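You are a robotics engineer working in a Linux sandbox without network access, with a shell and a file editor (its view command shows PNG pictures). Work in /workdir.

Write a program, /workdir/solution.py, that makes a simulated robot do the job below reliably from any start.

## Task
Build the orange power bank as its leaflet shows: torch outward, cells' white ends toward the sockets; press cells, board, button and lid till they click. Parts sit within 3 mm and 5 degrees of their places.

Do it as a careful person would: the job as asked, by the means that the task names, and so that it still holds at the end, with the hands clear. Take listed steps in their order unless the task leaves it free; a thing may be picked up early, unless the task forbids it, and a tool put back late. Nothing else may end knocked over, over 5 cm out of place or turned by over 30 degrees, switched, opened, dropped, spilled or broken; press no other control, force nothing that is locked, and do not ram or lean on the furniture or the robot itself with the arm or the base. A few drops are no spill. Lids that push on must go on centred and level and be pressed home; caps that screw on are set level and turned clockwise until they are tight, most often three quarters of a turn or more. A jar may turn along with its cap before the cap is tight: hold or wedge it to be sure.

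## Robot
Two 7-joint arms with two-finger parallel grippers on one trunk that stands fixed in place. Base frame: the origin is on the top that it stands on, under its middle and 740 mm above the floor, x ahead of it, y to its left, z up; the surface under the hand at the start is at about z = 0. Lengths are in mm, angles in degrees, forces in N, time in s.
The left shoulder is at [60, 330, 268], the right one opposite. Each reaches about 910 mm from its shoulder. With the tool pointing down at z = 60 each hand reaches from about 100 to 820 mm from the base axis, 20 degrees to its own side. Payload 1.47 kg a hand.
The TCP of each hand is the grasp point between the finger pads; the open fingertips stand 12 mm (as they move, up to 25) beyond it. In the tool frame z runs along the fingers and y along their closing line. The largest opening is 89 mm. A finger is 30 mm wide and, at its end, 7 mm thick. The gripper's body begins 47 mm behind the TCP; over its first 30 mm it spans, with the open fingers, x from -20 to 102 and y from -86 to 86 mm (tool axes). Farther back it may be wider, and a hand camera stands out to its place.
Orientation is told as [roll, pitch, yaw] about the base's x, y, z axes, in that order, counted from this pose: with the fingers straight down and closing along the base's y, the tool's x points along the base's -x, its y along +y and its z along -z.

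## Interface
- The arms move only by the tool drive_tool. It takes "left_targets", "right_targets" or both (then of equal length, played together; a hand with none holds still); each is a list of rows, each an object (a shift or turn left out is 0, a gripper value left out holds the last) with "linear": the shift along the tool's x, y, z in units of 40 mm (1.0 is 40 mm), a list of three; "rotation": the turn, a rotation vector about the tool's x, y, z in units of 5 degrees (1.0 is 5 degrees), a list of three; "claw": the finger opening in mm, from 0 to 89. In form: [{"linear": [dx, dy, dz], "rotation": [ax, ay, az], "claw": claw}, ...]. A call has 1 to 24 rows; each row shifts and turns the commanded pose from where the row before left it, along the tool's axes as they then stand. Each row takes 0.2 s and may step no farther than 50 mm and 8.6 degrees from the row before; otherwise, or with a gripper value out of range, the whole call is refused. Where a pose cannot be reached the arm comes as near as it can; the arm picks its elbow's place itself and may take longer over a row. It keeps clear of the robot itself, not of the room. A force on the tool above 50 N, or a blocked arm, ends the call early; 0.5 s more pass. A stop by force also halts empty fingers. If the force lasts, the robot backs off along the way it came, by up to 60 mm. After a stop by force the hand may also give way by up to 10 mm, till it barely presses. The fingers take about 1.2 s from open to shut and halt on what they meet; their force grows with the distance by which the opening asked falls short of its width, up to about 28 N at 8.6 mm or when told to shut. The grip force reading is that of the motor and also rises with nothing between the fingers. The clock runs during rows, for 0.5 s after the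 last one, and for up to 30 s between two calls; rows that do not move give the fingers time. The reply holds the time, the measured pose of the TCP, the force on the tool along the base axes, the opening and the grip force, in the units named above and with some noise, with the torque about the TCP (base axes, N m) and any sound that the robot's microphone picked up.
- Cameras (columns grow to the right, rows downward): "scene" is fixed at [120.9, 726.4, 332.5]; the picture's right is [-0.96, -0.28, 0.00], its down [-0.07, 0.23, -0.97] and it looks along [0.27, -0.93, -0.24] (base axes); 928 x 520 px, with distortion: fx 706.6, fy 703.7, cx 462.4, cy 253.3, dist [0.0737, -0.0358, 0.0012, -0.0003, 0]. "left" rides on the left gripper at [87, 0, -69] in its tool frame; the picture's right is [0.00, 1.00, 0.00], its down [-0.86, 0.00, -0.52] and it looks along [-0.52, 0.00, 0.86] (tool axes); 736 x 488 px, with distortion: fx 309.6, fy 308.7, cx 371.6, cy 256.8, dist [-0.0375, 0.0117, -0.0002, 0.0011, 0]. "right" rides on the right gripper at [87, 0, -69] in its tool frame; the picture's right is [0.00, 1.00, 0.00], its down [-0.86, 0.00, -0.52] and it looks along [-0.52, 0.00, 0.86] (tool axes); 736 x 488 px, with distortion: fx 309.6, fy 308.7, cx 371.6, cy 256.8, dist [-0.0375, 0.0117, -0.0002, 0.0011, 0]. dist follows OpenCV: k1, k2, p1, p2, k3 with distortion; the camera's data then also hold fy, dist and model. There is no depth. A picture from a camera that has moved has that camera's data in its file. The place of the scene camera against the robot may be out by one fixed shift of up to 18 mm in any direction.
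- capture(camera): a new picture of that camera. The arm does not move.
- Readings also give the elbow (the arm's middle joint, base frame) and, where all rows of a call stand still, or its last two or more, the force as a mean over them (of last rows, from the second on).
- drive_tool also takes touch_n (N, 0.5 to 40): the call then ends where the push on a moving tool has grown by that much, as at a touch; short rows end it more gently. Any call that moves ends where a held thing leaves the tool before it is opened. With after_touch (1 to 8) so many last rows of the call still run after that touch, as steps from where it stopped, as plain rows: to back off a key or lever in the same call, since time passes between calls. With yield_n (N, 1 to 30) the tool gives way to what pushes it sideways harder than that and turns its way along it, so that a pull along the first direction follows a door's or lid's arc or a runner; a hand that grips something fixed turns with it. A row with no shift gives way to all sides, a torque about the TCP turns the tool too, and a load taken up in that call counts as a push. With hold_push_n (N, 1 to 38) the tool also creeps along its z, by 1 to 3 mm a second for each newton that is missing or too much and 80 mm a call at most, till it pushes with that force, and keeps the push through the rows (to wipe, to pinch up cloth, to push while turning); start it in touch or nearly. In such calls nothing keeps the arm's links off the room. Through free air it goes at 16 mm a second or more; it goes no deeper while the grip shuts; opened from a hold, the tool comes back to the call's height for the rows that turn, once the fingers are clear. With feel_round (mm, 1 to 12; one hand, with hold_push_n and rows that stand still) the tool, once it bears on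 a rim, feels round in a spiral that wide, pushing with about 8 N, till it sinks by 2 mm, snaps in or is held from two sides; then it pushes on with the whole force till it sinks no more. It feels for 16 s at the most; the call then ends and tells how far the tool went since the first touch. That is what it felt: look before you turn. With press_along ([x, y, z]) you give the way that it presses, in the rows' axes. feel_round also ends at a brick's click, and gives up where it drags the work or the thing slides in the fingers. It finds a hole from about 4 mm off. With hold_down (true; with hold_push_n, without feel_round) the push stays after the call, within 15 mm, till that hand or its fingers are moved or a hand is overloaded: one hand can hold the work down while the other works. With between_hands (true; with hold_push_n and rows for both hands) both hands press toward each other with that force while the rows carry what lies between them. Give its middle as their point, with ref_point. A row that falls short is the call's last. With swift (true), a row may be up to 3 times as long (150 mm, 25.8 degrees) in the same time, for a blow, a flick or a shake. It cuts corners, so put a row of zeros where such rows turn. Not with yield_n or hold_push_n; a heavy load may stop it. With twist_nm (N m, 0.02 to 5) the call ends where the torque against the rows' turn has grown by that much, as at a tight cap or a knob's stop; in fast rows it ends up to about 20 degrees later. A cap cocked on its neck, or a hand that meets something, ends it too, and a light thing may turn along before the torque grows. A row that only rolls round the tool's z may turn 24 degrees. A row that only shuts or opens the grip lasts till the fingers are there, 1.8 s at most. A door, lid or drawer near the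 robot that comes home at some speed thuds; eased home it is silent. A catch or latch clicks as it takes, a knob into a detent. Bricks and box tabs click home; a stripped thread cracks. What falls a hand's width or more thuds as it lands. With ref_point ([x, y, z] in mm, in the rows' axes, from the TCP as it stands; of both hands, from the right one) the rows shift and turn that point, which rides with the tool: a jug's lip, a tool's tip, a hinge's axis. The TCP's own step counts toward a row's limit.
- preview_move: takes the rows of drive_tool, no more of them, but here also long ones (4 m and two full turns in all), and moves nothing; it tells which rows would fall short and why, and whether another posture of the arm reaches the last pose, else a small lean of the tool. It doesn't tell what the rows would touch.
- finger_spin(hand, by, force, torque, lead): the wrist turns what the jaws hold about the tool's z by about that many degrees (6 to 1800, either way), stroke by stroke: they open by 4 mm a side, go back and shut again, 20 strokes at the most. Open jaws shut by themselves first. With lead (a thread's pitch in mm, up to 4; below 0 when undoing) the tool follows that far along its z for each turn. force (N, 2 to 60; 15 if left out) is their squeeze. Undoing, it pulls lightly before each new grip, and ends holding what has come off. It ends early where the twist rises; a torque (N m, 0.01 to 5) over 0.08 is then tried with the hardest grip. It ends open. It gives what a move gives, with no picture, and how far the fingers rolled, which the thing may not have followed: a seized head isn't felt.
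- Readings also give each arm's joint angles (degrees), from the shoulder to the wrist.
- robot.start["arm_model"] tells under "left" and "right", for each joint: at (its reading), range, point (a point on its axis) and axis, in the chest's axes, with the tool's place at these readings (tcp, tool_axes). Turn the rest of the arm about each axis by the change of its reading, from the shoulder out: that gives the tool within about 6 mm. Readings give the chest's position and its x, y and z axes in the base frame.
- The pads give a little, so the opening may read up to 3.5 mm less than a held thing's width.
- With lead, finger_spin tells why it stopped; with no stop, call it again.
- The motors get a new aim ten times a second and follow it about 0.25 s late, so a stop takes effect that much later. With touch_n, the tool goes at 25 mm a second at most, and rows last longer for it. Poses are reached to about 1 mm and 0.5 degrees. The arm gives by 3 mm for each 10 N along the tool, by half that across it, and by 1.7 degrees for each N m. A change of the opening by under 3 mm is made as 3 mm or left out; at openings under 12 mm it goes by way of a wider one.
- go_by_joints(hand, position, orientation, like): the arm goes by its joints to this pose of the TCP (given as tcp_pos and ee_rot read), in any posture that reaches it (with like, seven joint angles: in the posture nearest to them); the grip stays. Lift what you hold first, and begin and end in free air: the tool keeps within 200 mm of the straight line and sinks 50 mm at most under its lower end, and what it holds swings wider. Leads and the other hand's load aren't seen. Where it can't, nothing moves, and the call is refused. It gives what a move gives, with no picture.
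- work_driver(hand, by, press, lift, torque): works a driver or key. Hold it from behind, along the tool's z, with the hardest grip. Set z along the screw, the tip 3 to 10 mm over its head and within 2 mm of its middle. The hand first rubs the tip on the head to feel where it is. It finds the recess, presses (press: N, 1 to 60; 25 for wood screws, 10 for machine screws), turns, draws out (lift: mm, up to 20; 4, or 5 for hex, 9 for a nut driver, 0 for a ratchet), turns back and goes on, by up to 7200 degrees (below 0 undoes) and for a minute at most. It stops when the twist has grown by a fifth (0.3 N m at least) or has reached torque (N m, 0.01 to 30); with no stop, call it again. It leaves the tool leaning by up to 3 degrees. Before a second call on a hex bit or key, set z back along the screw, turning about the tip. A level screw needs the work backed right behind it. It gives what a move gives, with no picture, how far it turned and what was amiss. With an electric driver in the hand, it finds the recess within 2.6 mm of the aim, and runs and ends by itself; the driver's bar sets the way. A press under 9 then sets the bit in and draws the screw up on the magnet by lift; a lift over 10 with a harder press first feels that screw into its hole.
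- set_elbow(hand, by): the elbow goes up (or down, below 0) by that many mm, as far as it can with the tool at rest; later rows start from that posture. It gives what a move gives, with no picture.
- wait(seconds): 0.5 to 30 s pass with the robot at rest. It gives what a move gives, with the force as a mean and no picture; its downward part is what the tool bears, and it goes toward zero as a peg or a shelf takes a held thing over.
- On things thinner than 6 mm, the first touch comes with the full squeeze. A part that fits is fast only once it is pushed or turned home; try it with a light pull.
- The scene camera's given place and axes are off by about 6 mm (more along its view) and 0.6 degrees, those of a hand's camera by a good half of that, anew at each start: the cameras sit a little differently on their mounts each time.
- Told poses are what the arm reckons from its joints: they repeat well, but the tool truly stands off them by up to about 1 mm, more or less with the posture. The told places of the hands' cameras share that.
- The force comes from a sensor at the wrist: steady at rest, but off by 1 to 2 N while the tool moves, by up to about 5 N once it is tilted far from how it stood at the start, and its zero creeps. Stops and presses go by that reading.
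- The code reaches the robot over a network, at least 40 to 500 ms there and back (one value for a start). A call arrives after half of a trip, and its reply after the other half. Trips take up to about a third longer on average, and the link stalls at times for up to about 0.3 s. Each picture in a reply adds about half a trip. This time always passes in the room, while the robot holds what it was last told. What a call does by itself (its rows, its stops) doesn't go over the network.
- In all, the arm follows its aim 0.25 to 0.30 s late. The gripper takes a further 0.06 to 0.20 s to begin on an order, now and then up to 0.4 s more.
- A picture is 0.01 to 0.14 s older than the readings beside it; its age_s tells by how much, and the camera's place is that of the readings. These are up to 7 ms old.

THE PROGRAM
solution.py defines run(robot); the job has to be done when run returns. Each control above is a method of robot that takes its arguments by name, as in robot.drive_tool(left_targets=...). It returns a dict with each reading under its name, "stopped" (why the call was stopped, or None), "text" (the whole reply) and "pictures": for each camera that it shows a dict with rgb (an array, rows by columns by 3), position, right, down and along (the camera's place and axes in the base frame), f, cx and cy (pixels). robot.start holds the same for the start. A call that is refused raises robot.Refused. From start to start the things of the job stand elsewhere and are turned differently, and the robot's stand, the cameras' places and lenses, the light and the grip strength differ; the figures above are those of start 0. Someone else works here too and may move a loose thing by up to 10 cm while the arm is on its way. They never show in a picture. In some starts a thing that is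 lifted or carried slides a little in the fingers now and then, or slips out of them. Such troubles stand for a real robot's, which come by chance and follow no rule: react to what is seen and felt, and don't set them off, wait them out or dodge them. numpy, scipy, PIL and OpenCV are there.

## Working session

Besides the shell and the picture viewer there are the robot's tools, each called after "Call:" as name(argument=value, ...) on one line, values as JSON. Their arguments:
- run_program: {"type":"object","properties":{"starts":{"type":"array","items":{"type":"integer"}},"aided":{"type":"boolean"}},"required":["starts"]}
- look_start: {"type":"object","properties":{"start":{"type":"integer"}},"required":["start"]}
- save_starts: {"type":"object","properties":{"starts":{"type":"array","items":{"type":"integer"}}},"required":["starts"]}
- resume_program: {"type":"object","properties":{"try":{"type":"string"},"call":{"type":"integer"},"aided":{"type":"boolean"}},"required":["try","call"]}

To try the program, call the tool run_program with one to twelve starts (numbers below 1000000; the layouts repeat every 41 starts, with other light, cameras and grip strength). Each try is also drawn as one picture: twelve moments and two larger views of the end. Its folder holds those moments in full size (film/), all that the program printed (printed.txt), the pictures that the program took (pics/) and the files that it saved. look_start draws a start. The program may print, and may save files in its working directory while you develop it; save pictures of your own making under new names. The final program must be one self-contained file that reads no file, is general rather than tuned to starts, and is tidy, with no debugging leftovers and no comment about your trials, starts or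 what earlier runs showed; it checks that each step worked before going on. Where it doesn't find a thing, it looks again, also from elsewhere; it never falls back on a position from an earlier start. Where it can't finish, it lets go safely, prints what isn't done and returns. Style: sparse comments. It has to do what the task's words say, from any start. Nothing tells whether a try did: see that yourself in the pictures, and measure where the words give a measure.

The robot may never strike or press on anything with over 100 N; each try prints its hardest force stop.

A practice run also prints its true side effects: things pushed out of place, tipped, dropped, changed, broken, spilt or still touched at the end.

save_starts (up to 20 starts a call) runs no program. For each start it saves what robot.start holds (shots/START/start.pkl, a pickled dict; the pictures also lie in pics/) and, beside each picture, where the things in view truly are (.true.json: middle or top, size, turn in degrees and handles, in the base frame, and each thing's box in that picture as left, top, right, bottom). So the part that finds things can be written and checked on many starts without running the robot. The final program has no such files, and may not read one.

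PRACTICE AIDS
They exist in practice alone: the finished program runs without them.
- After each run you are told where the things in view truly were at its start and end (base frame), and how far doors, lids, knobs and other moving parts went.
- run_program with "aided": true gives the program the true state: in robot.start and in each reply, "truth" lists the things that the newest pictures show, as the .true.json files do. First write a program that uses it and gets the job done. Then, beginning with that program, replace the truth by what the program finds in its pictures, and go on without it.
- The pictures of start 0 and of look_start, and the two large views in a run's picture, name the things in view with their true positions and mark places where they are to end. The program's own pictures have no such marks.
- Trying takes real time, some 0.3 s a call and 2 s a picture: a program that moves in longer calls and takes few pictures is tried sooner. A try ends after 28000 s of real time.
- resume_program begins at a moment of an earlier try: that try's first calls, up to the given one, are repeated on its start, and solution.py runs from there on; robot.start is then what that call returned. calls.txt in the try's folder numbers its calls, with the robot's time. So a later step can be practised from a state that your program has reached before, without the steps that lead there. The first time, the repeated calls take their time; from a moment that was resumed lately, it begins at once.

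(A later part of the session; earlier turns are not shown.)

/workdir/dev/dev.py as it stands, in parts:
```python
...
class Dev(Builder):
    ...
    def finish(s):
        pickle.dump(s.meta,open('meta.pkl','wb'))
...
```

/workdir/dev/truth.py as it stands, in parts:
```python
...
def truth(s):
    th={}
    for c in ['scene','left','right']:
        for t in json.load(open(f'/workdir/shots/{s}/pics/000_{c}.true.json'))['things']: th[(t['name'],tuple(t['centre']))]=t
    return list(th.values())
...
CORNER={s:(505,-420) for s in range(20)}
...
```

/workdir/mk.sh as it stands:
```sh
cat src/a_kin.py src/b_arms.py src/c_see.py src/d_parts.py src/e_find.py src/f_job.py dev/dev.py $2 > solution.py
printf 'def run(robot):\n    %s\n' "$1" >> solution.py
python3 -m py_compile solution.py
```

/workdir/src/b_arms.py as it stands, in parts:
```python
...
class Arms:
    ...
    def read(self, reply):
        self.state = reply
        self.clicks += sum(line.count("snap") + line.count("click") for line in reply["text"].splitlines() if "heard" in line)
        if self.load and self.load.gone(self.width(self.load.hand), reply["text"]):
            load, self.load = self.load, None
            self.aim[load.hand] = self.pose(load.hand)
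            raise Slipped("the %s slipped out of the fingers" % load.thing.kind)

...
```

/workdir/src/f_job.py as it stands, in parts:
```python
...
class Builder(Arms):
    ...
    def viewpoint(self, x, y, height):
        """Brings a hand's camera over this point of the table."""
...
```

```bash
cd /workdir && cat dev/dev.py dev/embed.py dev/s.py dev/lib.py dev/truth.py
```

```text
import pickle, time, traceback
np.set_printoptions(precision=2,suppress=True,linewidth=200)
SKIP=('left_','right_','clock','chest','left joints','right joints','hardest','stops so','taken')
class Spy:
    def __init__(s,r): s.r=r; s.start=r.start; s.Refused=r.Refused; s.n=0; s.out=open('log.txt','w'); s.truth=r.start.get('truth',[])
    def __getattr__(s,n):
        f=getattr(s.r,n)
        def g(**k):
            try: o=f(**k)
            except s.Refused as e:
                s.out.write(f'REFUSED {n} {k} {e}\n'); raise
            s.n+=1
            if n=='capture': s.truth=o.get('truth',[])
            h=k.get('hand') or ('left' if 'left_targets' in k else 'right' if 'right_targets' in k else None)
            extra=[l for l in o['text'].split('\n') if not l.startswith(SKIP)]
            line=f"#{s.n} {n} {h} {({a:b for a,b in k.items() if 'targets' not in a and a not in ('hand','position','orientation','like')})}"
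            if h and 'clock' in o and n!='preview_move': line+=f" t={o['clock']} p={o[h+'_tcp_pos']} r={o[h+'_ee_rot']} F={o[h+'_ft_force']} w={o[h+'_width']} g={o[h+'_grasp_force']} q={o[h+'_joint angles']}"
            if 'like' in k: line+=f" dq={np.abs(np.array(k['like'])-o[h+'_joint angles']).max():.1f}"
            line+=f' {extra}' if extra else ''
            s.out.write(line+'\n'); s.out.flush()
            odd=[e for e in extra if not any(w in e for w in ('as much as was asked','every row is in reach','heard: snap'))]
            if odd and n!='capture': s.out.write(f'ODD #{s.n} {n} {h} {odd}\n')
            return o
        return g
NAMES={'bank shell':'shell','bank lid':'lid','torch plate':'torch plate','contact plate':'contact plate','socket plate':'socket plate','battery cell':'cell','red power board':'board','push button':'button','grey foam pad':'pad','cell rest':'cell rest','plate rest':'plate rest','board rest':'board rest','pad rest':'pad rest'}
def true_things(truth):
    out=[]
    for t in truth:
        k=[v for n,v in NAMES.items() if n in t['name']]
        if k: out.append((Thing(k[0],flat(*t['centre'][:2],t['centre'][2]+.25 if k[0]=='cell' else t['foot_top_z'][0],t['yaw'])),t['tilt']))
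    return out
class Dev(Builder):
    def __init__(s,robot):
        global mat_corner
        keep=mat_corner
        if not robot.start.get('pictures') or len(robot.start['pictures'])<2:
            mat_corner=lambda shots:(511,-420); robot.start['pictures']={h:dict(rgb=np.zeros((4,4,3)),right=(1,0,0),down=(0,1,0),along=(0,0,1),f=1,cx=0,cy=0) for h in HANDS}
        super().__init__(Spy(robot)); mat_corner=keep; s.meta={}; s.t0=time.time()
    def say(s,*a):
        s.robot.out.write('>> #%d '%s.robot.n+' '.join(str(x) for x in a)+'\n'); s.robot.out.flush()
    def look(s,hand):
        sh=super().look(hand); sh.n=s.robot.n
        s.meta[s.robot.n]=dict(hand=hand,tcp=s.pose(hand)[:3,3],opening=s.width(hand),mount=s.mount.get(hand),truth=s.robot.truth,
            things=[(t.kind,t.pose) for t in (s.around() if s.shell else [])],load=s.load and (s.load.thing.kind,s.load.offset),fits=[])
        return sh
    def note(s,what,kind,a=None,b=None,c=None):
        if what=='plan':
            s.say(what,kind,*((a.hand,'cost %.0f price %.0f'%(a.cost,a.grasp.price),a.thing.pose[:2,3],'lift',a.put.lift) if a.hand else ('none',))); return
        if not isinstance(a,np.ndarray): s.say(what,kind,a,b,c); return
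        tr=''
        if what in('sight','shell','load','check'):
            s.meta[max(s.meta)]['fits'].append((what,kind or 'shell',a,b))
            T=[t for t in true_things(s.robot.truth) if t[0].kind==(kind or 'shell')]
            if T:
                t,tilt=min(T,key=lambda t:norm(t[0].pose[:3,3]-b[:3,3])); tr='| true-fit %s %.0f tilt %s'%((t.pose[:3,3]-b[:3,3]).round(1),wrap(yaw_of(t.pose)-yaw_of(b)),tilt)
        s.say(what,kind,untwist(inv(a)@b),np.round(c,2) if isinstance(c,float) else c,tr)
    def step(s,kind,seat):
        pickle.dump((s.mount,s.hand,[[(t.kind,t.pose) for t in L] for L in (s.loose,s.rests,s.fitted,[s.shell])],(s.room.front,s.room.mat_right)),open('state%d.pkl'%len(s.fitted),'wb'))
        s.say('==== STEP',len(s.fitted),kind,'real %.0fs'%(time.time()-s.t0)); super().step(kind,seat)
    def restore(s,f):
        s.mount,s.hand,L,c=pickle.loads(bytes.fromhex(EMBED)); s.loose,s.rests,s.fitted,(s.shell,)=[[Thing(*t) for t in l] for l in L]; s.room=Room(c)
    def finish(s):
        pickle.dump(s.meta,open('meta.pkl','wb'))
class Aided(Dev):
    def survey(s):
        found=[]
        for y in (150,430):
            s.viewpoint(270,s.room.mat_right+y,340); found+=[t for t,_ in true_things(s.robot.truth)]
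        if s.shell is None: found+=[t for t,_ in true_things(s.robot.start['truth'])]
        new=[]
        for t in found:
            if not any(t.kind==u.kind and norm(t.pose[:2,3]-u.pose[:2,3])<12 for u in new): new.append(t)
        s.shell=[t for t in new if t.kind=='shell'][0]
        new=[t for t in new if t.pose[2,3]<60 and not any(t.kind==u.kind and norm(t.pose[:2,3]-u.pose[:2,3])<8 for u in s.built())]
        s.rests=[t for t in new if 'rest' in t.kind]; s.loose=[t for t in new if 'rest' not in t.kind and t.kind!='shell']
def attempt(B,state=None):
    try:
        if state:
            B.restore(state)
            for kind,seat in STEPS[len(B.fitted):]: B.step(kind,seat)
            B.travel(B.hand,PARKED[B.hand])
        else: B.build()
        print('DONE')
    except Trouble as e: print('TROUBLE',e)
    except Exception: print(traceback.format_exc()[-900:])
    finally: B.finish()
def from_meta(B):
    m=pickle.loads(bytes.fromhex(EMBED)); h=m['hand']; B.mount[h]=m['mount']; B.hand=h
    things=[Thing(*t) for t in m['things']]; i=[t.kind for t in things].index('shell'); B.shell=things[i]
    for w,k,a,b in m['fits']:
        if w=='shell': B.shell.pose=level(b)
    B.fitted=[Thing(*s) for s in STEPS[:len(things)-i-1]]; B.loose=[t for t in things[:i] if 'rest' not in t.kind]; B.rests=[t for t in things[:i] if 'rest' in t.kind]
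    if m['load']:
        k,off=m['load']; B.load=Load(h,Thing(k,B.pose(h)@off),min(grasps_of(k),key=lambda g:norm(untwist(g.pose@off))),off,B.width(h))
    return h
def extra(B): return [l for l in B.state['text'].split('\n') if not l.startswith(SKIP)]
# embed.py run meta N | embed.py run state K  -> prints EMBED line, and the call to resume from
import sys,glob,pickle,re
d=glob.glob('/workdir/runs/%03d_*'%int(sys.argv[1]))[0]
if sys.argv[2]=='meta': b=pickle.dumps(pickle.load(open(d+'/meta.pkl','rb'))[int(sys.argv[3])]); n=int(sys.argv[3])
else:
    b=open(d+'/state%s.pkl'%sys.argv[3],'rb').read(); n=int(re.search(r'>> #(\d+) ==== STEP %s '%sys.argv[3],open(d+'/log.txt').read())[1])
open('/workdir/solution.py','a').write("EMBED='%s'\n"%b.hex())
calls=open(d+'/calls.txt').read().strip().split('\n'); mine=[l for l in open(d+'/log.txt') if l.startswith('#')]
print(d.split('/')[-1],'calls',len(calls),calls[-1],'mine',len(mine),'->',n+int(calls[-1].split()[0])-len(mine))
# usage: s.py run scale crop|- n n n
exec(open('/workdir/dev/lib.py').read())
import os
if os.path.exists('pics/t.png'): os.remove('pics/t.png')
S=shots_of(sys.argv[1]); sc=float(sys.argv[2]); crop=(0,0,736,488) if sys.argv[3]=='-' else tuple(map(int,sys.argv[3].split(','))); ims=[]
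for a in sys.argv[4:]:
    raw=a.endswith('r'); n=max(k for k in S if k<=int(a.rstrip('r'))); sh=shot_from(*S[n])
    items=[] if raw else [(SHAPES[k],b) for w,k,_,b in sh.m['fits']]
    x0,y0,x1,y1=crop; im=cv2.resize((255*(sh.rgb[y0:y1,x0:x1]/255)**.8).astype('u1'),None,fx=sc,fy=sc,interpolation=cv2.INTER_CUBIC)
    for k,(shape,pose) in enumerate(items):
        for u in visible_edges(sh,shape,pose)[1]: cv2.circle(im,tuple((((u-[x0,y0]+.5)*sc-.5)*16).astype(int).tolist()),10,[(0,255,0),(255,0,255),(255,255,0)][k%3],-1,cv2.LINE_AA,4)
    cv2.putText(im,str(n),(4,16),0,.55,(255,255,0),2); ims.append(im)
save('pics/t.png',montage(ims))
import pickle,glob,json,sys,time
for f in ('a_kin','c_see','d_parts'): exec(open(f'/workdir/src/{f}.py').read())
np.set_printoptions(precision=2,suppress=True,linewidth=200)
def load(f,mount=None):
    p=pickle.load(open(f,'rb')); s=p['state']
    h=min(HANDS,key=lambda h:norm(np.array(s[h+'_tcp_pos'])-p['position']))
    sh=Shot(p,s[h+'_tcp_pos'],s[h+'_width'],NOMINAL_MOUNT if mount is None else mount); sh.hand=h; sh.name=f; sh.state=s
    return sh
def ortho(shot,T,x,y,z,res):
    a,b=np.meshgrid(np.arange(x[0],x[1],res)+res/2,np.arange(y[1],y[0],-res)-res/2)
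    uv=shot.pixels(apply(T,np.stack([a,b,a*0+z],-1))).astype('f4')
    return np.clip(cv2.remap(shot.rgb,uv,None,cv2.INTER_CUBIC),0,255).astype('u1')
def save(f,im): cv2.imwrite(f,np.ascontiguousarray(im[...,::-1]))
def grid(im,x,y,res,step=10):
    im=np.ascontiguousarray(im)
    for v in np.arange(np.ceil(x[0]/step)*step,x[1],step):
        c=int((v-x[0])/res); cv2.line(im,(c,0),(c,8),(255,255,0)); cv2.putText(im,'%d'%v,(c-8,22),0,.4,(255,255,0))
        for w in np.arange(np.ceil(y[0]/step)*step,y[1],step): cv2.circle(im,(c,int((y[1]-w)/res)),1,(255,255,0),-1)
    for w in np.arange(np.ceil(y[0]/step)*step,y[1],step):
        r=int((y[1]-w)/res); cv2.line(im,(0,r),(8,r),(255,255,0)); cv2.putText(im,'%d'%w,(10,r+4),0,.4,(255,255,0))
    return im
def overlay(shot,items,sc=3,crop=None,gam=1.0):
    pts=[]
    for shape,pose in items:
        i,uv,n,rim=visible_edges(shot,shape,pose); pts.append(uv)
    al=np.vstack(pts)
    if crop is None: crop=np.r_[np.maximum(al.min(0)-15,0),np.minimum(al.max(0)+15,shot.size)].astype(int)
    x0,y0,x1,y1=crop
    im=cv2.resize((255*(shot.rgb[y0:y1,x0:x1]/255)**gam).astype('u1'),None,fx=sc,fy=sc,interpolation=cv2.INTER_CUBIC)
    for k,uv in enumerate(pts):
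        for u in uv: cv2.circle(im,tuple((((u-[x0,y0]+.5)*sc-.5)*16).astype(int).tolist()),14,[(0,255,0),(255,0,255),(255,255,0),(0,255,255)][k%4],-1,cv2.LINE_AA,4)
    return im
def montage(ims,W=1560):
    rows=[];cur=[]
    for im in ims:
        if cur and sum(i.shape[1] for i in cur)+im.shape[1]>W: rows.append(cur);cur=[]
        cur.append(im)
    rows.append(cur); R=[]
    for r in rows:
        h=max(i.shape[0] for i in r); R.append(np.hstack([cv2.copyMakeBorder(i,0,h-i.shape[0],0,2,0) for i in r]))
    w=max(r.shape[1] for r in R)
    return np.vstack([cv2.copyMakeBorder(r,0,2,0,w-r.shape[1],0) for r in R])
def runof(r): return sorted(glob.glob('/workdir/runs/%03d_*'%int(r)))[0]
def shots_of(r):
    d=runof(r); meta=pickle.load(open(d+'/meta.pkl','rb')); files=sorted(glob.glob(d+'/pics/*.png'),key=lambda f:int(f.split('/')[-1].split('_')[0]))[-len(meta):]
    return {n:(f,m) for f,(n,m) in zip(files,sorted(meta.items()))}
def shot_from(f,m):
    p=json.load(open(f[:-4]+'.json')); p['rgb']=cv2.imread(f)[...,::-1]
    sh=Shot(p,m['tcp'],m['opening'],NOMINAL_MOUNT if m['mount'] is None else m['mount']); sh.blinds=[(finger_shape(round(sh.opening)),sh.tool@FINGER_SEAT)]; sh.m=m; sh.hand=m['hand']
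    return sh
import json,pickle
def truth(s):
    th={}
    for c in ['scene','left','right']:
        for t in json.load(open(f'/workdir/shots/{s}/pics/000_{c}.true.json'))['things']: th[(t['name'],tuple(t['centre']))]=t
    return list(th.values())
def startof(s): return pickle.load(open(f'/workdir/shots/{s}/start.pkl','rb'))
CORNER={s:(505,-420) for s in range(20)}
CORNER.update({1:(505,-470),3:(455,-670),5:(505,-720),8:(505,-520),9:(455,-420),16:(505,-620),17:(505,-620)})
```

View /workdir/start0/pics/000_scene.png

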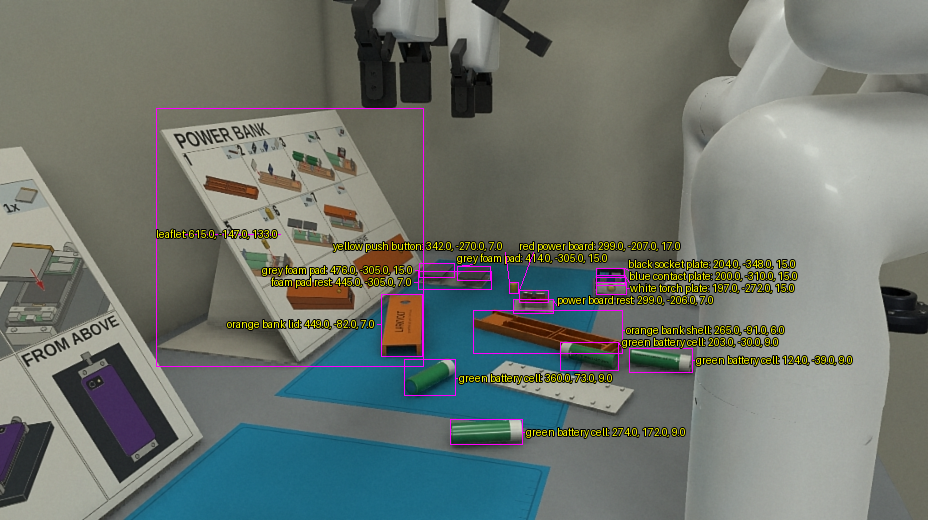

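```bash
cd /workdir && ls runs && ls shots | tr '\n' ' ' && ls runs/019*/ && ls runs/019*/pics | head -20 && grep -E '^(>>|ODD|REF)' runs/019*/log.txt | cut -c1-220
```

```text
002_start1
003_start0
004_start0
005_start0
006_start0
007_start5
008_start5
009_start12
009_start13
009_start18
010_start12
010_start13
010_start18
011_start54
011_start59
012_start13
013_start13
014_start13
015_start13
016_start13
017_start13
018_start13
019_start4
020_start4
021_start4
022_start4
023_start4
024_start4
0 1 10 11 12 13 14 15 16 17 18 19 2 3 4 5 6 7 8 9 calls.txt
film
film.png
log.txt
meta.pkl
pics
printed.txt
solution.py
state0.pkl
state1.pkl
state10.pkl
state11.pkl
state2.pkl
state3.pkl
state4.pkl
state5.pkl
state6.pkl
state7.pkl
state8.pkl
state9.pkl
000_left.json
000_left.png
000_right.json
000_right.png
000_scene.json
000_scene.png
006_left.json
006_left.png
010_left.json
010_left.png
013_left.json
013_left.png
017_left.json
017_left.png
022_left.json
022_left.png
032_left.json
032_left.png
035_left.json
035_left.png
>> #18 ==== STEP 0 torch plate real 25s
>> #18 plan torch plate left cost 16 price 0 [ 192. -199.] lift 0.0
>> #29 sight torch plate [ 0.57  1.15  1.37 -0.    0.   -0.1 ] 0.97 | true-fit [-1.2  0.5 -1.4] 0 tilt 0
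>> #35 shut torch plate [ 1.24 -0.35  0.09 -0.    0.1  -0.  ] 2.6 
>> #41 load torch plate [-0.01  1.76  0.62  1.09 -0.    0.  ] 0.91 | true-fit [-2.3  0.4 -2.1] -0 tilt 0
>> #41 shell  [ 0.15  0.36  1.75 -0.   -0.05  0.3 ] 0.94 | true-fit [-0.4  0.1 -1.7] -0 tilt 0
>> #44 shell  [-0.23  0.37  0.05  0.   -0.02 -0.03] 0.93 | true-fit [-0.7 -0.1 -1.8] -0 tilt 0
>> #49 down torch plate [-0.04  0.75 -0.03  0.2   0.1   0.17] 0.0 
>> #55 shell  [ 1.25  0.53  0.27  0.   -0.03 -0.06] 0.93 | true-fit [-1.3  0.1 -2.1] -0 tilt 0
>> #55 check torch plate [-0.22  0.11  0.41 -0.18  0.16 -0.2 ] 0.97 | true-fit [-1.5 -0.5 -1.7] -0 tilt 0
>> #55 ==== STEP 1 contact plate real 74s
>> #55 plan contact plate left cost 8 price 0 [ 194. -237.] lift 0.0
>> #66 sight contact plate [ 0.48  0.77  0.55 -0.    0.   -0.1 ] 0.94 | true-fit [-0.8  0.4 -0.5] 0 tilt 0
>> #72 shut contact plate [ 0.43 -0.52  0.16 -0.    0.2  -0.  ] 2.6 
>> #78 load contact plate [-0.02 -0.54 -0.01  0.09 -0.    0.01] 0.88 | true-fit [ 0.2 -0.1 -0.3] -0 tilt 0
>> #78 shell  [ 0.1  -0.5  -0.51 -0.   -0.    0.01] 0.95 | true-fit [-0.8  0.3 -1.6] -0 tilt 0
>> #81 shell  [-0.14 -0.07 -0.01  0.01 -0.03  0.02] 0.95 | true-fit [-0.7  0.1 -1.5] -0 tilt 0
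>> #86 down contact plate [ 0.58  0.93 -6.95  0.2  -0.1   0.14] 0.0 
>> #90 shell  [ 0.63  0.43 -0.06  0.   -0.03  0.02] 0.94 | true-fit [-1.2 -0.3 -1.5] -0 tilt 0
>> #93 down contact plate [ 0.36  0.2  -7.1  -0.3  -0.1  -0.35] 0.0 
>> #97 shell  [ 0.11  0.34 -0.03  0.   -0.02 -0.08] 0.94 | true-fit [-1.5 -0.2 -1.5] -0 tilt 0
>> #101 down contact plate [ 0.58  0.52 -8.73  0.1   0.    0.07] 0.0 
>> #105 shell  [ 0.3  -0.05  0.02  0.01 -0.02 -0.01] 0.94 | true-fit [-1.5  0.1 -1.5] -0 tilt 0
>> #110 down contact plate [-0.36  0.46  0.78  0.1   0.    0.06] 0.0 
>> #116 shell  [-0.14 -0.79  0.01 -0.   -0.01  0.27] 0.93 | true-fit [-0.7  0.  -1.5] -0 tilt 0
>> #116 check contact plate [ 0.49 -0.01  0.35  0.05  0.15 -0.4 ] 0.61 | true-fit [-1.2  0.7 -1.1] -0 tilt 0
>> #116 ==== STEP 2 socket plate real 160s
>> #116 plan socket plate left cost 22 price 0 [ 196. -275.] lift 0.0
>> #127 sight socket plate [ 0.43  0.24  0.21  0.    0.   -0.43] 0.81 | true-fit [-0.3  0.4 -0.2] 0 tilt 0
>> #133 shut socket plate [-0.35 -0.33  0.42 -0.1   0.1   0.18] 2.6 
>> #139 load socket plate [-0.02 -0.13  0.2  -0.89 -0.    0.01] 0.63 | true-fit [0.2 0.2 0.1] -1 tilt 0
>> #139 shell  [ 0.06 -0.52 -0.32 -0.   -0.02 -0.05] 0.95 | true-fit [-0.1  0.1 -1.2] -0 tilt 0
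>> #142 shell  [-0.18  0.01  0.01  0.01 -0.01  0.  ] 0.95 | true-fit [-0.1 -0.1 -1.2] -0 tilt 0
>> #147 down socket plate [ 0.21  1.16 -8.87 -0.1   0.1  -0.11] 0.0 
>> #151 shell  [ 0.16  0.01 -0.04  0.01 -0.02  0.02] 0.96 | true-fit [-0.2  0.1 -1.2] -0 tilt 0
>> #156 down socket plate [ 0.48  0.4   0.39 -0.2   0.1  -0.09] 0.0 
>> #162 shell  [-1.27  0.22  0.02 -0.   -0.02  0.05] 0.94 | true-fit [-0.4 -0.2 -1.2] -0 tilt 0
>> #162 check socket plate [-0.3  -0.2  -0.02  0.04  0.54  0.28] 1.0 | true-fit [-0.5 -0.1 -0.4] -1 tilt 0
>> #162 ==== STEP 3 cell real 229s
>> #162 plan cell left cost 16 price 0 [ 245. -129.] lift 2.0
>> #172 sight cell [ 0.07 -0.34  0.27 -0.    0.    0.39] 0.88 | true-fit [-0.3  0.1 -0.3] -0 tilt 0
>> #175 shut cell [-0.13  0.16  0.28 -0.1   0.   -0.21] 18.2 
>> #181 load cell [ 0.24  0.01  0.05  0.   -0.3  -0.  ] 0.76 | true-fit [-0.5  0.3 -0.1] 0 tilt 0
>> #181 shell  [ 0.15  0.11  0.16  0.   -0.01  0.1 ] 0.9 | true-fit [-0.5 -0.1 -1.3] -1 tilt 0
>> #184 shell  [-0.08 -0.11  0.47  0.   -0.   -0.01] 0.91 | true-fit [-0.4 -0.1 -1.8] -1 tilt 0
>> #186 down cell [-0.15 -0.2  -2.63  0.    0.    0.05] 2.5 
>> #192 shell  [ 0.03 -0.04 -0.2   0.   -0.01  0.04] 0.92 | true-fit [-0.3 -0.1 -1.6] -1 tilt 0
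>> #192 check cell [ 0.69  0.06 -0.23 -0.    0.09 -0.11] 1.0 | true-fit [-0.8  0.9 -0.8] -0 tilt 0
>> #194 touch cell [ 0.51  0.24  0.46 -0.    0.1   0.09] [0.1 0.1 1. ] 
>> #196 pressed cell [ 0.46 -1.36  0.76  0.1   0.1  -0.01] (array([-0.8,  3.1, 10.5]), 1) 
>> #198 ==== STEP 4 cell real 284s
>> #198 plan cell left cost 43 price 0 [334.  22.] lift 11.0
>> #209 sight cell [-0.18  0.5  -0.9  -0.   -0.   -0.3 ] 0.56 | true-fit [0.3 0.5 0.9] 0 tilt 20
>> #212 shut cell [-0.13 -0.08  0.21  0.    0.1  -0.2 ] 17.9 
>> #218 load cell [-0.53 -0.    1.93  0.    0.73  0.  ] 0.96 | true-fit [ 0.1 -0.3 -0.9] -0 tilt 20
>> #218 shell  [-0.99 -0.28  0.4  -0.   -0.03  0.03] 0.89 | true-fit [-1.  -0.1 -2. ] -1 tilt 0
>> #221 shell  [-0.13  0.07  0.01  0.   -0.01 -0.  ] 0.94 | true-fit [-1.1 -0.2 -2. ] -1 tilt 0
>> #226 down cell [  0.33  -0.58 -10.74   0.1    0.     0.22] 11.0 
>> #232 shell  [-0.23 -0.49  0.25 -0.   -0.    0.04] 0.91 | true-fit [-0.6 -0.4 -2.3] 0 tilt 0
>> #232 check cell [-0.73  0.56 -0.67  0.    0.55 -0.56] 0.83 | true-fit [-0.7 -0.5 -1. ] 1 tilt 0
>> #234 touch cell [-0.37 -0.16  1.43  0.1  -0.1   0.06] [0.  1.1 2.9] 
>> #235 pressed cell [-0.78  0.13  1.43  0.   -0.1   0.16] (array([-1.7,  2. ,  8.4]), 1) 
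>> #237 ==== STEP 5 cell real 342s
>> #237 plan cell left cost 29 price 0 [153. -58.] lift 2.0
>> #248 sight cell [-0.23  0.3  -0.46  0.   -0.    0.27] 0.8 | true-fit [-0.4  0.1  0.5] -0 tilt 0
>> #254 shut cell [-0.39 -0.42  0.35 -0.1   0.   -0.13] 17.9 
>> #260 load cell [ 0.05 -0.    0.71  0.    0.47  0.01] 0.86 | true-fit [-1.  -0.4 -0.4] -0 tilt 0
>> #260 shell  [ 0.1   0.36 -0.39  0.   -0.01  0.16] 0.96 | true-fit [-0.9 -0.3 -1.9] 0 tilt 0
>> #263 shell  [ 0.18 -0.25 -0.25 -0.   -0.02 -0.  ] 0.97 | true-fit [-0.7 -0.1 -1.6] 0 tilt 0
>> #265 down cell [-0.29 -0.12 -3.17 -0.1   0.   -0.08] 2.5 
>> #271 shell  [-0.17  0.14  0.24  0.   -0.01  0.05] 0.97 | true-fit [-0.8 -0.3 -1.9] 0 tilt 0
>> #271 check cell [0. 0. 0. 0. 0. 0.] 0.0 | true-fit [-0.4 -0.5 -1.3] 0 tilt 2
>> #273 touch cell [-0.85  0.72  0.53 -0.1   0.   -0.03] [0.3 0.5 1.2] 
>> #274 pressed cell [ 0.08 -0.25  0.83 -0.1  -0.1   0.07] (array([-0.9,  1.3,  4.3]), 1) 
>> #276 ==== STEP 6 cell real 395s
>> #276 plan cell left cost 69 price 0 [169. 106.] lift 11.0
>> #287 sight cell [-0.66 -0.77 -0.98  0.    0.   -0.14] 0.76 | true-fit [0.7 0.8 1. ] 0 tilt 0
>> #293 shut cell [ 0.07 -0.56  0.22 -0.    0.   -0.24] 17.9 
>> #299 load cell [ 0.51  0.    2.26 -0.    2.02  0.  ] 0.69 | true-fit [-0.3  0.4 -1.5] -0 tilt 0
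>> #299 shell  [ 1.22  0.4   0.04  0.   -0.   -0.01] 0.91 | true-fit [-0.3  0.9 -1.9] 0 tilt 0
>> #302 shell  [-0.12  0.03 -0.07  0.   -0.   -0.02] 0.92 | true-fit [-0.3  0.8 -1.8] 0 tilt 0
>> #307 down cell [ -0.01   0.03 -11.04   0.2   -0.1   -0.16] 11.0 
>> #313 shell  [ 0.15 -0.17  0.18  0.   -0.    0.01] 0.97 | true-fit [-0.1  0.9 -2. ] 0 tilt 0
>> #313 check cell [0.86 0.01 0.23 0.   0.45 0.12] 0.83 | true-fit [-0.9  0.9 -1.7] 0 tilt 0
>> #315 touch cell [ 0.71 -0.22  0.77  0.2  -0.   -0.15] [0.  0.6 1.7] 
>> #315 pressed cell [ 0.71 -0.22  0.77  0.2  -0.   -0.15] (array([0. , 0.6, 1.7]), 1) 
>> #317 ==== STEP 7 board real 448s
>> #317 plan board left cost 11 price 0 [ 292. -309.] lift 0.0
>> #328 sight board [0.35 0.27 0.1  0.   0.   0.03] 0.84 | true-fit [-0.4  0.2 -0.1] -0 tilt 0
>> #334 shut board [-0.45 -0.14 -0.02 -0.1   0.1   0.03] 31.7 
>> #340 load board [-0.37 -0.02  0.24  0.    0.56 -0.  ] 0.73 | true-fit [-0.3  0.5 -0.4] 0 tilt 0
>> #340 shell  [ 0.43  0.02  0.13  0.    0.01 -0.05] 0.92 | true-fit [-0.2  0.3 -2.1] 0 tilt 0
>> #343 shell  [-0.14 -0.07 -0.28  0.    0.01  0.01] 0.93 | true-fit [-0.1  0.2 -1.9] 0 tilt 0
>> #348 down board [ 0.56 -0.28 -0.24  0.1  -0.1   0.01] 0.0 
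>> #354 shell  [ 0.42 -0.03 -0.05  0.    0.    0.01] 0.96 | true-fit [-0.1  0.6 -1.8] 0 tilt 0
>> #354 check board [-0.67 -0.37  0.46  0.09  0.03 -0.36] 0.96 | true-fit [-1.   0.5 -0.4] -0 tilt 0
>> #356 touch board [ 0.73  0.46 -1.07  0.1  -0.1   0.02] [0.2 0.1 1.5] 
>> #365 pressed board [ 0.66 -0.34  0.23  0.9   1.4   0.01] (array([ 0.2, -0.7, 26. ]), 1) 
>> #367 ==== STEP 8 button real 520s
>> #367 plan button left cost 44 price 0 [ 130. -222.] lift 0.0
>> #378 sight button [ 0.21 -0.09 -0.26 -0.    0.   -0.  ] 0.91 | true-fit [-0.2  0.1  0.3] 30 tilt 0
>> #384 shut button [-0.22 -0.74  0.02 -0.1   0.    0.1 ] 12.2 
>> #390 load button [-0.76 -0.   -0.02  0.   -4.91  0.  ] 0.71 | true-fit [-0.5 -0.5  0.9] 30 tilt 0
>> #390 shell  [-2.9   0.09  0.16 -0.   -0.    0.1 ] 1.0 | true-fit [-0.1  0.7 -2. ] 0 tilt 0
>> #393 shell  [ 0.21  0.09 -0.15  0.    0.    0.09] 0.97 | true-fit [-0.2  0.9 -1.8] -0 tilt 0
>> #398 down button [ 0.18 -0.16 -0.03  0.2  -0.1   0.11] 0.0 
>> #404 shell  [ 1.05  0.06 -0.03  0.    0.    0.35] 0.93 | true-fit [-0.3  1.  -1.8] -0 tilt 0
>> #404 check button [-0.77 -0.24 -0.02 -0.    0.47  0.  ] 0.84 | true-fit [-0.6  0.2  0.5] 30 tilt 0
>> #406 touch button [ 0.52 -0.31 -2.3   0.2  -0.   -0.03] [-0.1  0.4  1.7] 
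>> #410 pressed button [ 0.62 -0.2  -0.7   0.5   0.5  -0.04] (array([-0.4,  1.6, 12.5]), 1) 
>> #412 ==== STEP 9 pad real 588s
>> #412 plan pad left cost 8 price 0 [ 408. -188.] lift 0.0
>> #423 sight pad [-0.46 -0.44  0.22  0.   -0.   -0.26] 0.76 | true-fit [-0.5  0.4 -0.2] -180 tilt 0
ODD #427 drive_tool left ['stopped in row 3 (left hand): the held thing left the tool; the commanded pose is now the measured one']
>> #427 shut pad [-0.14  0.26  0.07 -0.1   0.1  -0.06] 37.8 
>> #433 load pad [ 2.81  0.   -2.64 -0.   -1.48 -0.  ] 0.91 | true-fit [-0.  -2.9  2.6] 180 tilt 0
>> #433 shell  [-1.12  0.13  0.44 -0.   -0.   -0.06] 0.99 | true-fit [-1.4 -0.2 -2.2] -0 tilt 0
>> #436 shell  [ 0.06  0.11 -0.11 -0.   -0.   -0.02] 0.99 | true-fit [-1.5 -0.1 -2.1] -0 tilt 0
>> #441 down pad [ 0.93 -0.41 -0.17 -0.1   0.   -0.01] 0.0 
>> #447 shell  [-0.04  0.02  0.23 -0.    0.   -0.04] 0.99 | true-fit [-1.5 -0.1 -2.3] -0 tilt 0
>> #447 check pad [ 0.86  0.49 -1.82  0.06  0.28  0.15] 0.97 | true-fit [-0.9 -0.3 -0.5] -0 tilt 0
>> #447 ==== STEP 10 pad real 641s
>> #447 plan pad left cost 23 price 0 [ 470. -184.] lift 0.0
>> #458 sight pad [-0.58 -0.43  0.32 -0.    0.   -0.23] 0.88 | true-fit [-0.5  0.5 -0.3] -180 tilt 0
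ODD #464 drive_tool left ['stopped in row 3 (left hand): the held thing left the tool; the commanded pose is now the measured one']
>> #464 shut pad [-0.64 -0.07  0.87 -0.1  -0.    0.17] 38.4 
>> #470 load pad [ 1.92  0.    2.04 -0.   -1.82  0.  ] 0.18 | true-fit [ -3.4  69.7 -46.6] 180 tilt 0
>> #470 shell  [ 0.62 -0.48  0.11  0.    0.    0.11] 0.97 | true-fit [-1.   0.5 -2.4] -0 tilt 0
>> #473 shell  [-0.35 -0.21 -0.29  0.    0.   -0.1 ] 0.97 | true-fit [-0.8  0.2 -2.2] -0 tilt 0
>> #478 down pad [-0.05 -0.16  0.09  0.1  -0.1  -0.03] 0.0 
>> #484 shell  [ 0.34  0.45  0.23  0.    0.   -0.03] 0.94 | true-fit [-1.3  0.5 -2.4] -0 tilt 0
>> #484 check pad [ 1.74 -0.8   0.42 -0.09  0.77  0.42] 0.48 | true-fit [-2.3 73.7 -2.8] -1 tilt 0
>> #484 ==== STEP 11 lid real 680s
>> #484 plan lid left cost 12 price 0 [455.  23.] lift 0.0
>> #495 sight lid [ 0.38  0.54  0.33  0.   -0.    0.2 ] 1.0 | true-fit [-0.5  0.4 -0.3] -0 tilt 0
>> #501 shut lid [ 0.7   0.08  0.23 -0.1  -0.3   0.2 ] 46.4 
>> #512 load lid [-0.06  0.01 -0.22 -0.   -0.25  0.05] 0.99 | true-fit [-0.9  0.8 -0. ] -0 tilt 0
>> #512 shell  [-1.07  0.22 -0.57 -0.    0.02 -0.24] 0.99 | true-fit [-1.4 -0.6 -1.8] -0 tilt 0
>> #517 down lid [ 0.51 -0.53 -0.56 -0.1  -0.1   0.2 ] 0.0 
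>> #523 shell  [0. 0. 0. 0. 0. 0.] 0.0 | true-fit [-0.4  0.4 -1.8] -0 tilt 0
>> #531 plan lid left cost 10 price 0 [ 328. -117.] lift 0.0
>> #542 sight lid [ 0.08  0.6   0.22  0.   -0.    0.02] 1.0 | true-fit [-0.6  0.1 -0.2] -0 tilt 0
>> #548 shut lid [ 0.75  0.03  0.21 -0.    0.1   0.12] 46.4 
>> #558 load lid [-0.36 -0.   -0.59  0.   -0.31  0.02] 0.95 | true-fit [-0.2  0.2  0.1] -0 tilt 0
>> #558 shell  [ 0.13  0.36  0.01 -0.   -0.01  0.3 ] 0.92 | true-fit [-0.4  0.1 -0. ] -0 tilt 0
>> #563 down lid [-0.41  0.75 -3.06  0.    0.1  -0.1 ] 0.0 
>> #567 down lid [-0.4   0.35 -2.96  0.    0.1  -0.1 ] 0.0 
>> #573 down lid [ 0.28 -0.04 -2.86 -0.    0.1   0.4 ] 0.0 
>> #579 down lid [ -0.46   0.37 -13.26  -0.1    0.1   -0.1 ] 0.0 
```

```bash
cd /workdir && python3 dev/s.py 19 1.05 - 6r 17r && python3 - <<'E'
exec(open('dev/truth.py').read())
import numpy as np, collections
D=collections.defaultdict(list)
for s in range(20):
    for t in truth(s):
        D[t['name']].append((t['centre'][0]-CORNER[s][0]+505,t['centre'][1]-CORNER[s][1],t['centre'][2],t.get('tilt',0) or 0,t.get('yaw',0) or 0))
np.set_printoptions(precision=0,suppress=True)
for k,v in D.items():
    v=np.array(v,float); print(k,len(v),v.min(0),v.max(0))
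print(truth(0)[0])
E
```

```text
orange bank shell 20 [ 125.  226.    6.    0. -180.] [361. 613.   6.   0. 152.]
white torch plate 20 [ 147.  114.   15.    0. -107.] [275. 221.  15.   0. -63.]
blue contact plate 20 [ 145.   77.   15.    0. -107.] [274. 183.  15.   0. -63.]
black socket plate 20 [ 143.   41.   15.    0. -107.] [273. 145.  15.   0. -63.]
grey foam pad 40 [ 283.   14.   15.    0. -107.] [494. 236.  15.   0. -61.]
green battery cell 78 [  61.  148.    9.    0. -166.] [484. 606.  13. 153. 175.]
red power board 20 [ 237.  109.   17.    0. -120.] [435. 273.  17.   0. -63.]
yellow push button 20 [  64.   -2.    7.    0. -123.] [489. 366.   7.   0. 153.]
orange bank lid 20 [313.  -6.   7.   0. -97.] [472. 568.   7.   0. 173.]
foam pad rest 11 [314.  28.   7.   0. -98.] [452. 234.   7.   0. -61.]
power board rest 13 [ 237.  115.    7.    0. -120.] [429. 214.   7.   0. -76.]
leaflet 16 [615. 273. 133.   0. -92.] [625. 870. 133.   0. -88.]
grey plate rest 9 [ 145.   95.    5.    0. -103.] [260. 157.   5.   0. -63.]
white cell rest 11 [211. 449.   3.   0. -99.] [333. 466.   3.   0. -86.]
purple back cover 2 [325. 870.  35.   0. -90.] [325. 870.  35.   0. -90.]
{'name': 'orange bank shell', 'centre': [265.0, -91.0, 6.0], 'size': [188.0, 46.0, 12.0], 'yaw': -22.0, 'tilt': 0, 'foot_top_z': [0.0, 12.0], 'box': [464, -3, 583, 126]}
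```

View /workdir/pics/t.png

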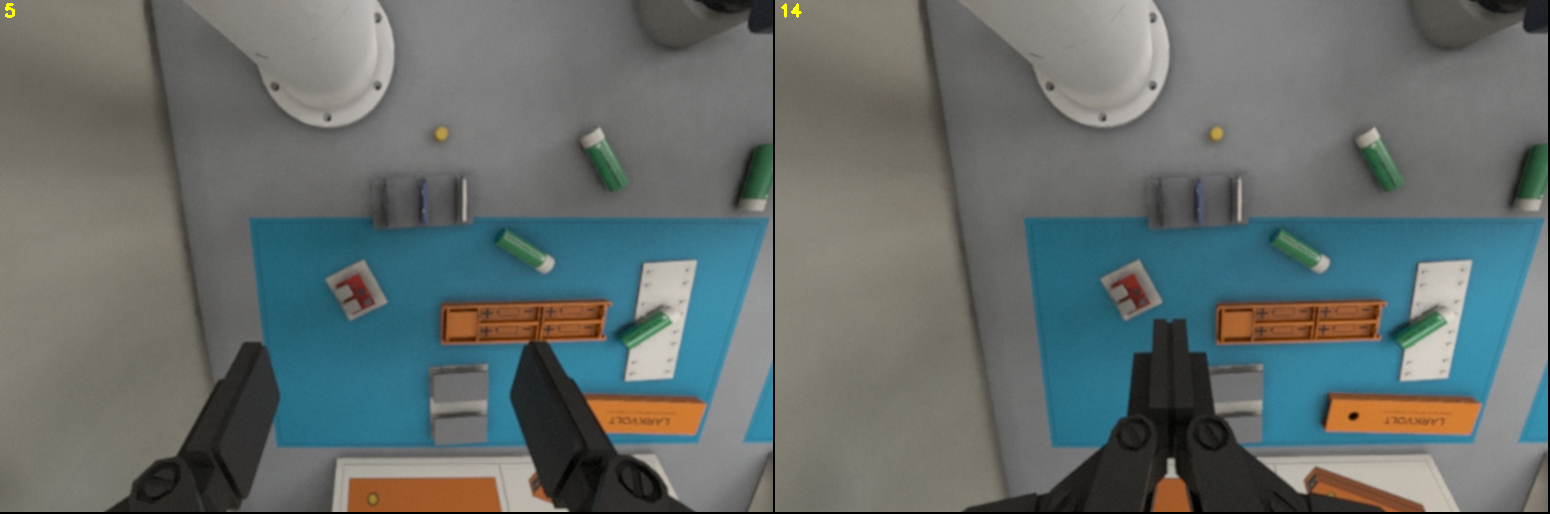

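```bash
cd /workdir && cat > dev/h1.py <<'E'
def collect(robot):
    B=Dev(robot)
    try:
        for y in (320,120,520):
            sh=B.viewpoint(290,B.room.mat_right+y,340)
            print(y,sh is not None and (B.hand,sh.camera[:3,3].round(),sh.camera[:3,2].round(2)))
        B.meta[max(B.meta)]['room']=(B.room.front,B.room.mat_right)
    except Exception: print(traceback.format_exc()[-900:])
    B.finish()
E
sh mk.sh 'collect(robot)' dev/h1.py
```

```text
(no output)
```

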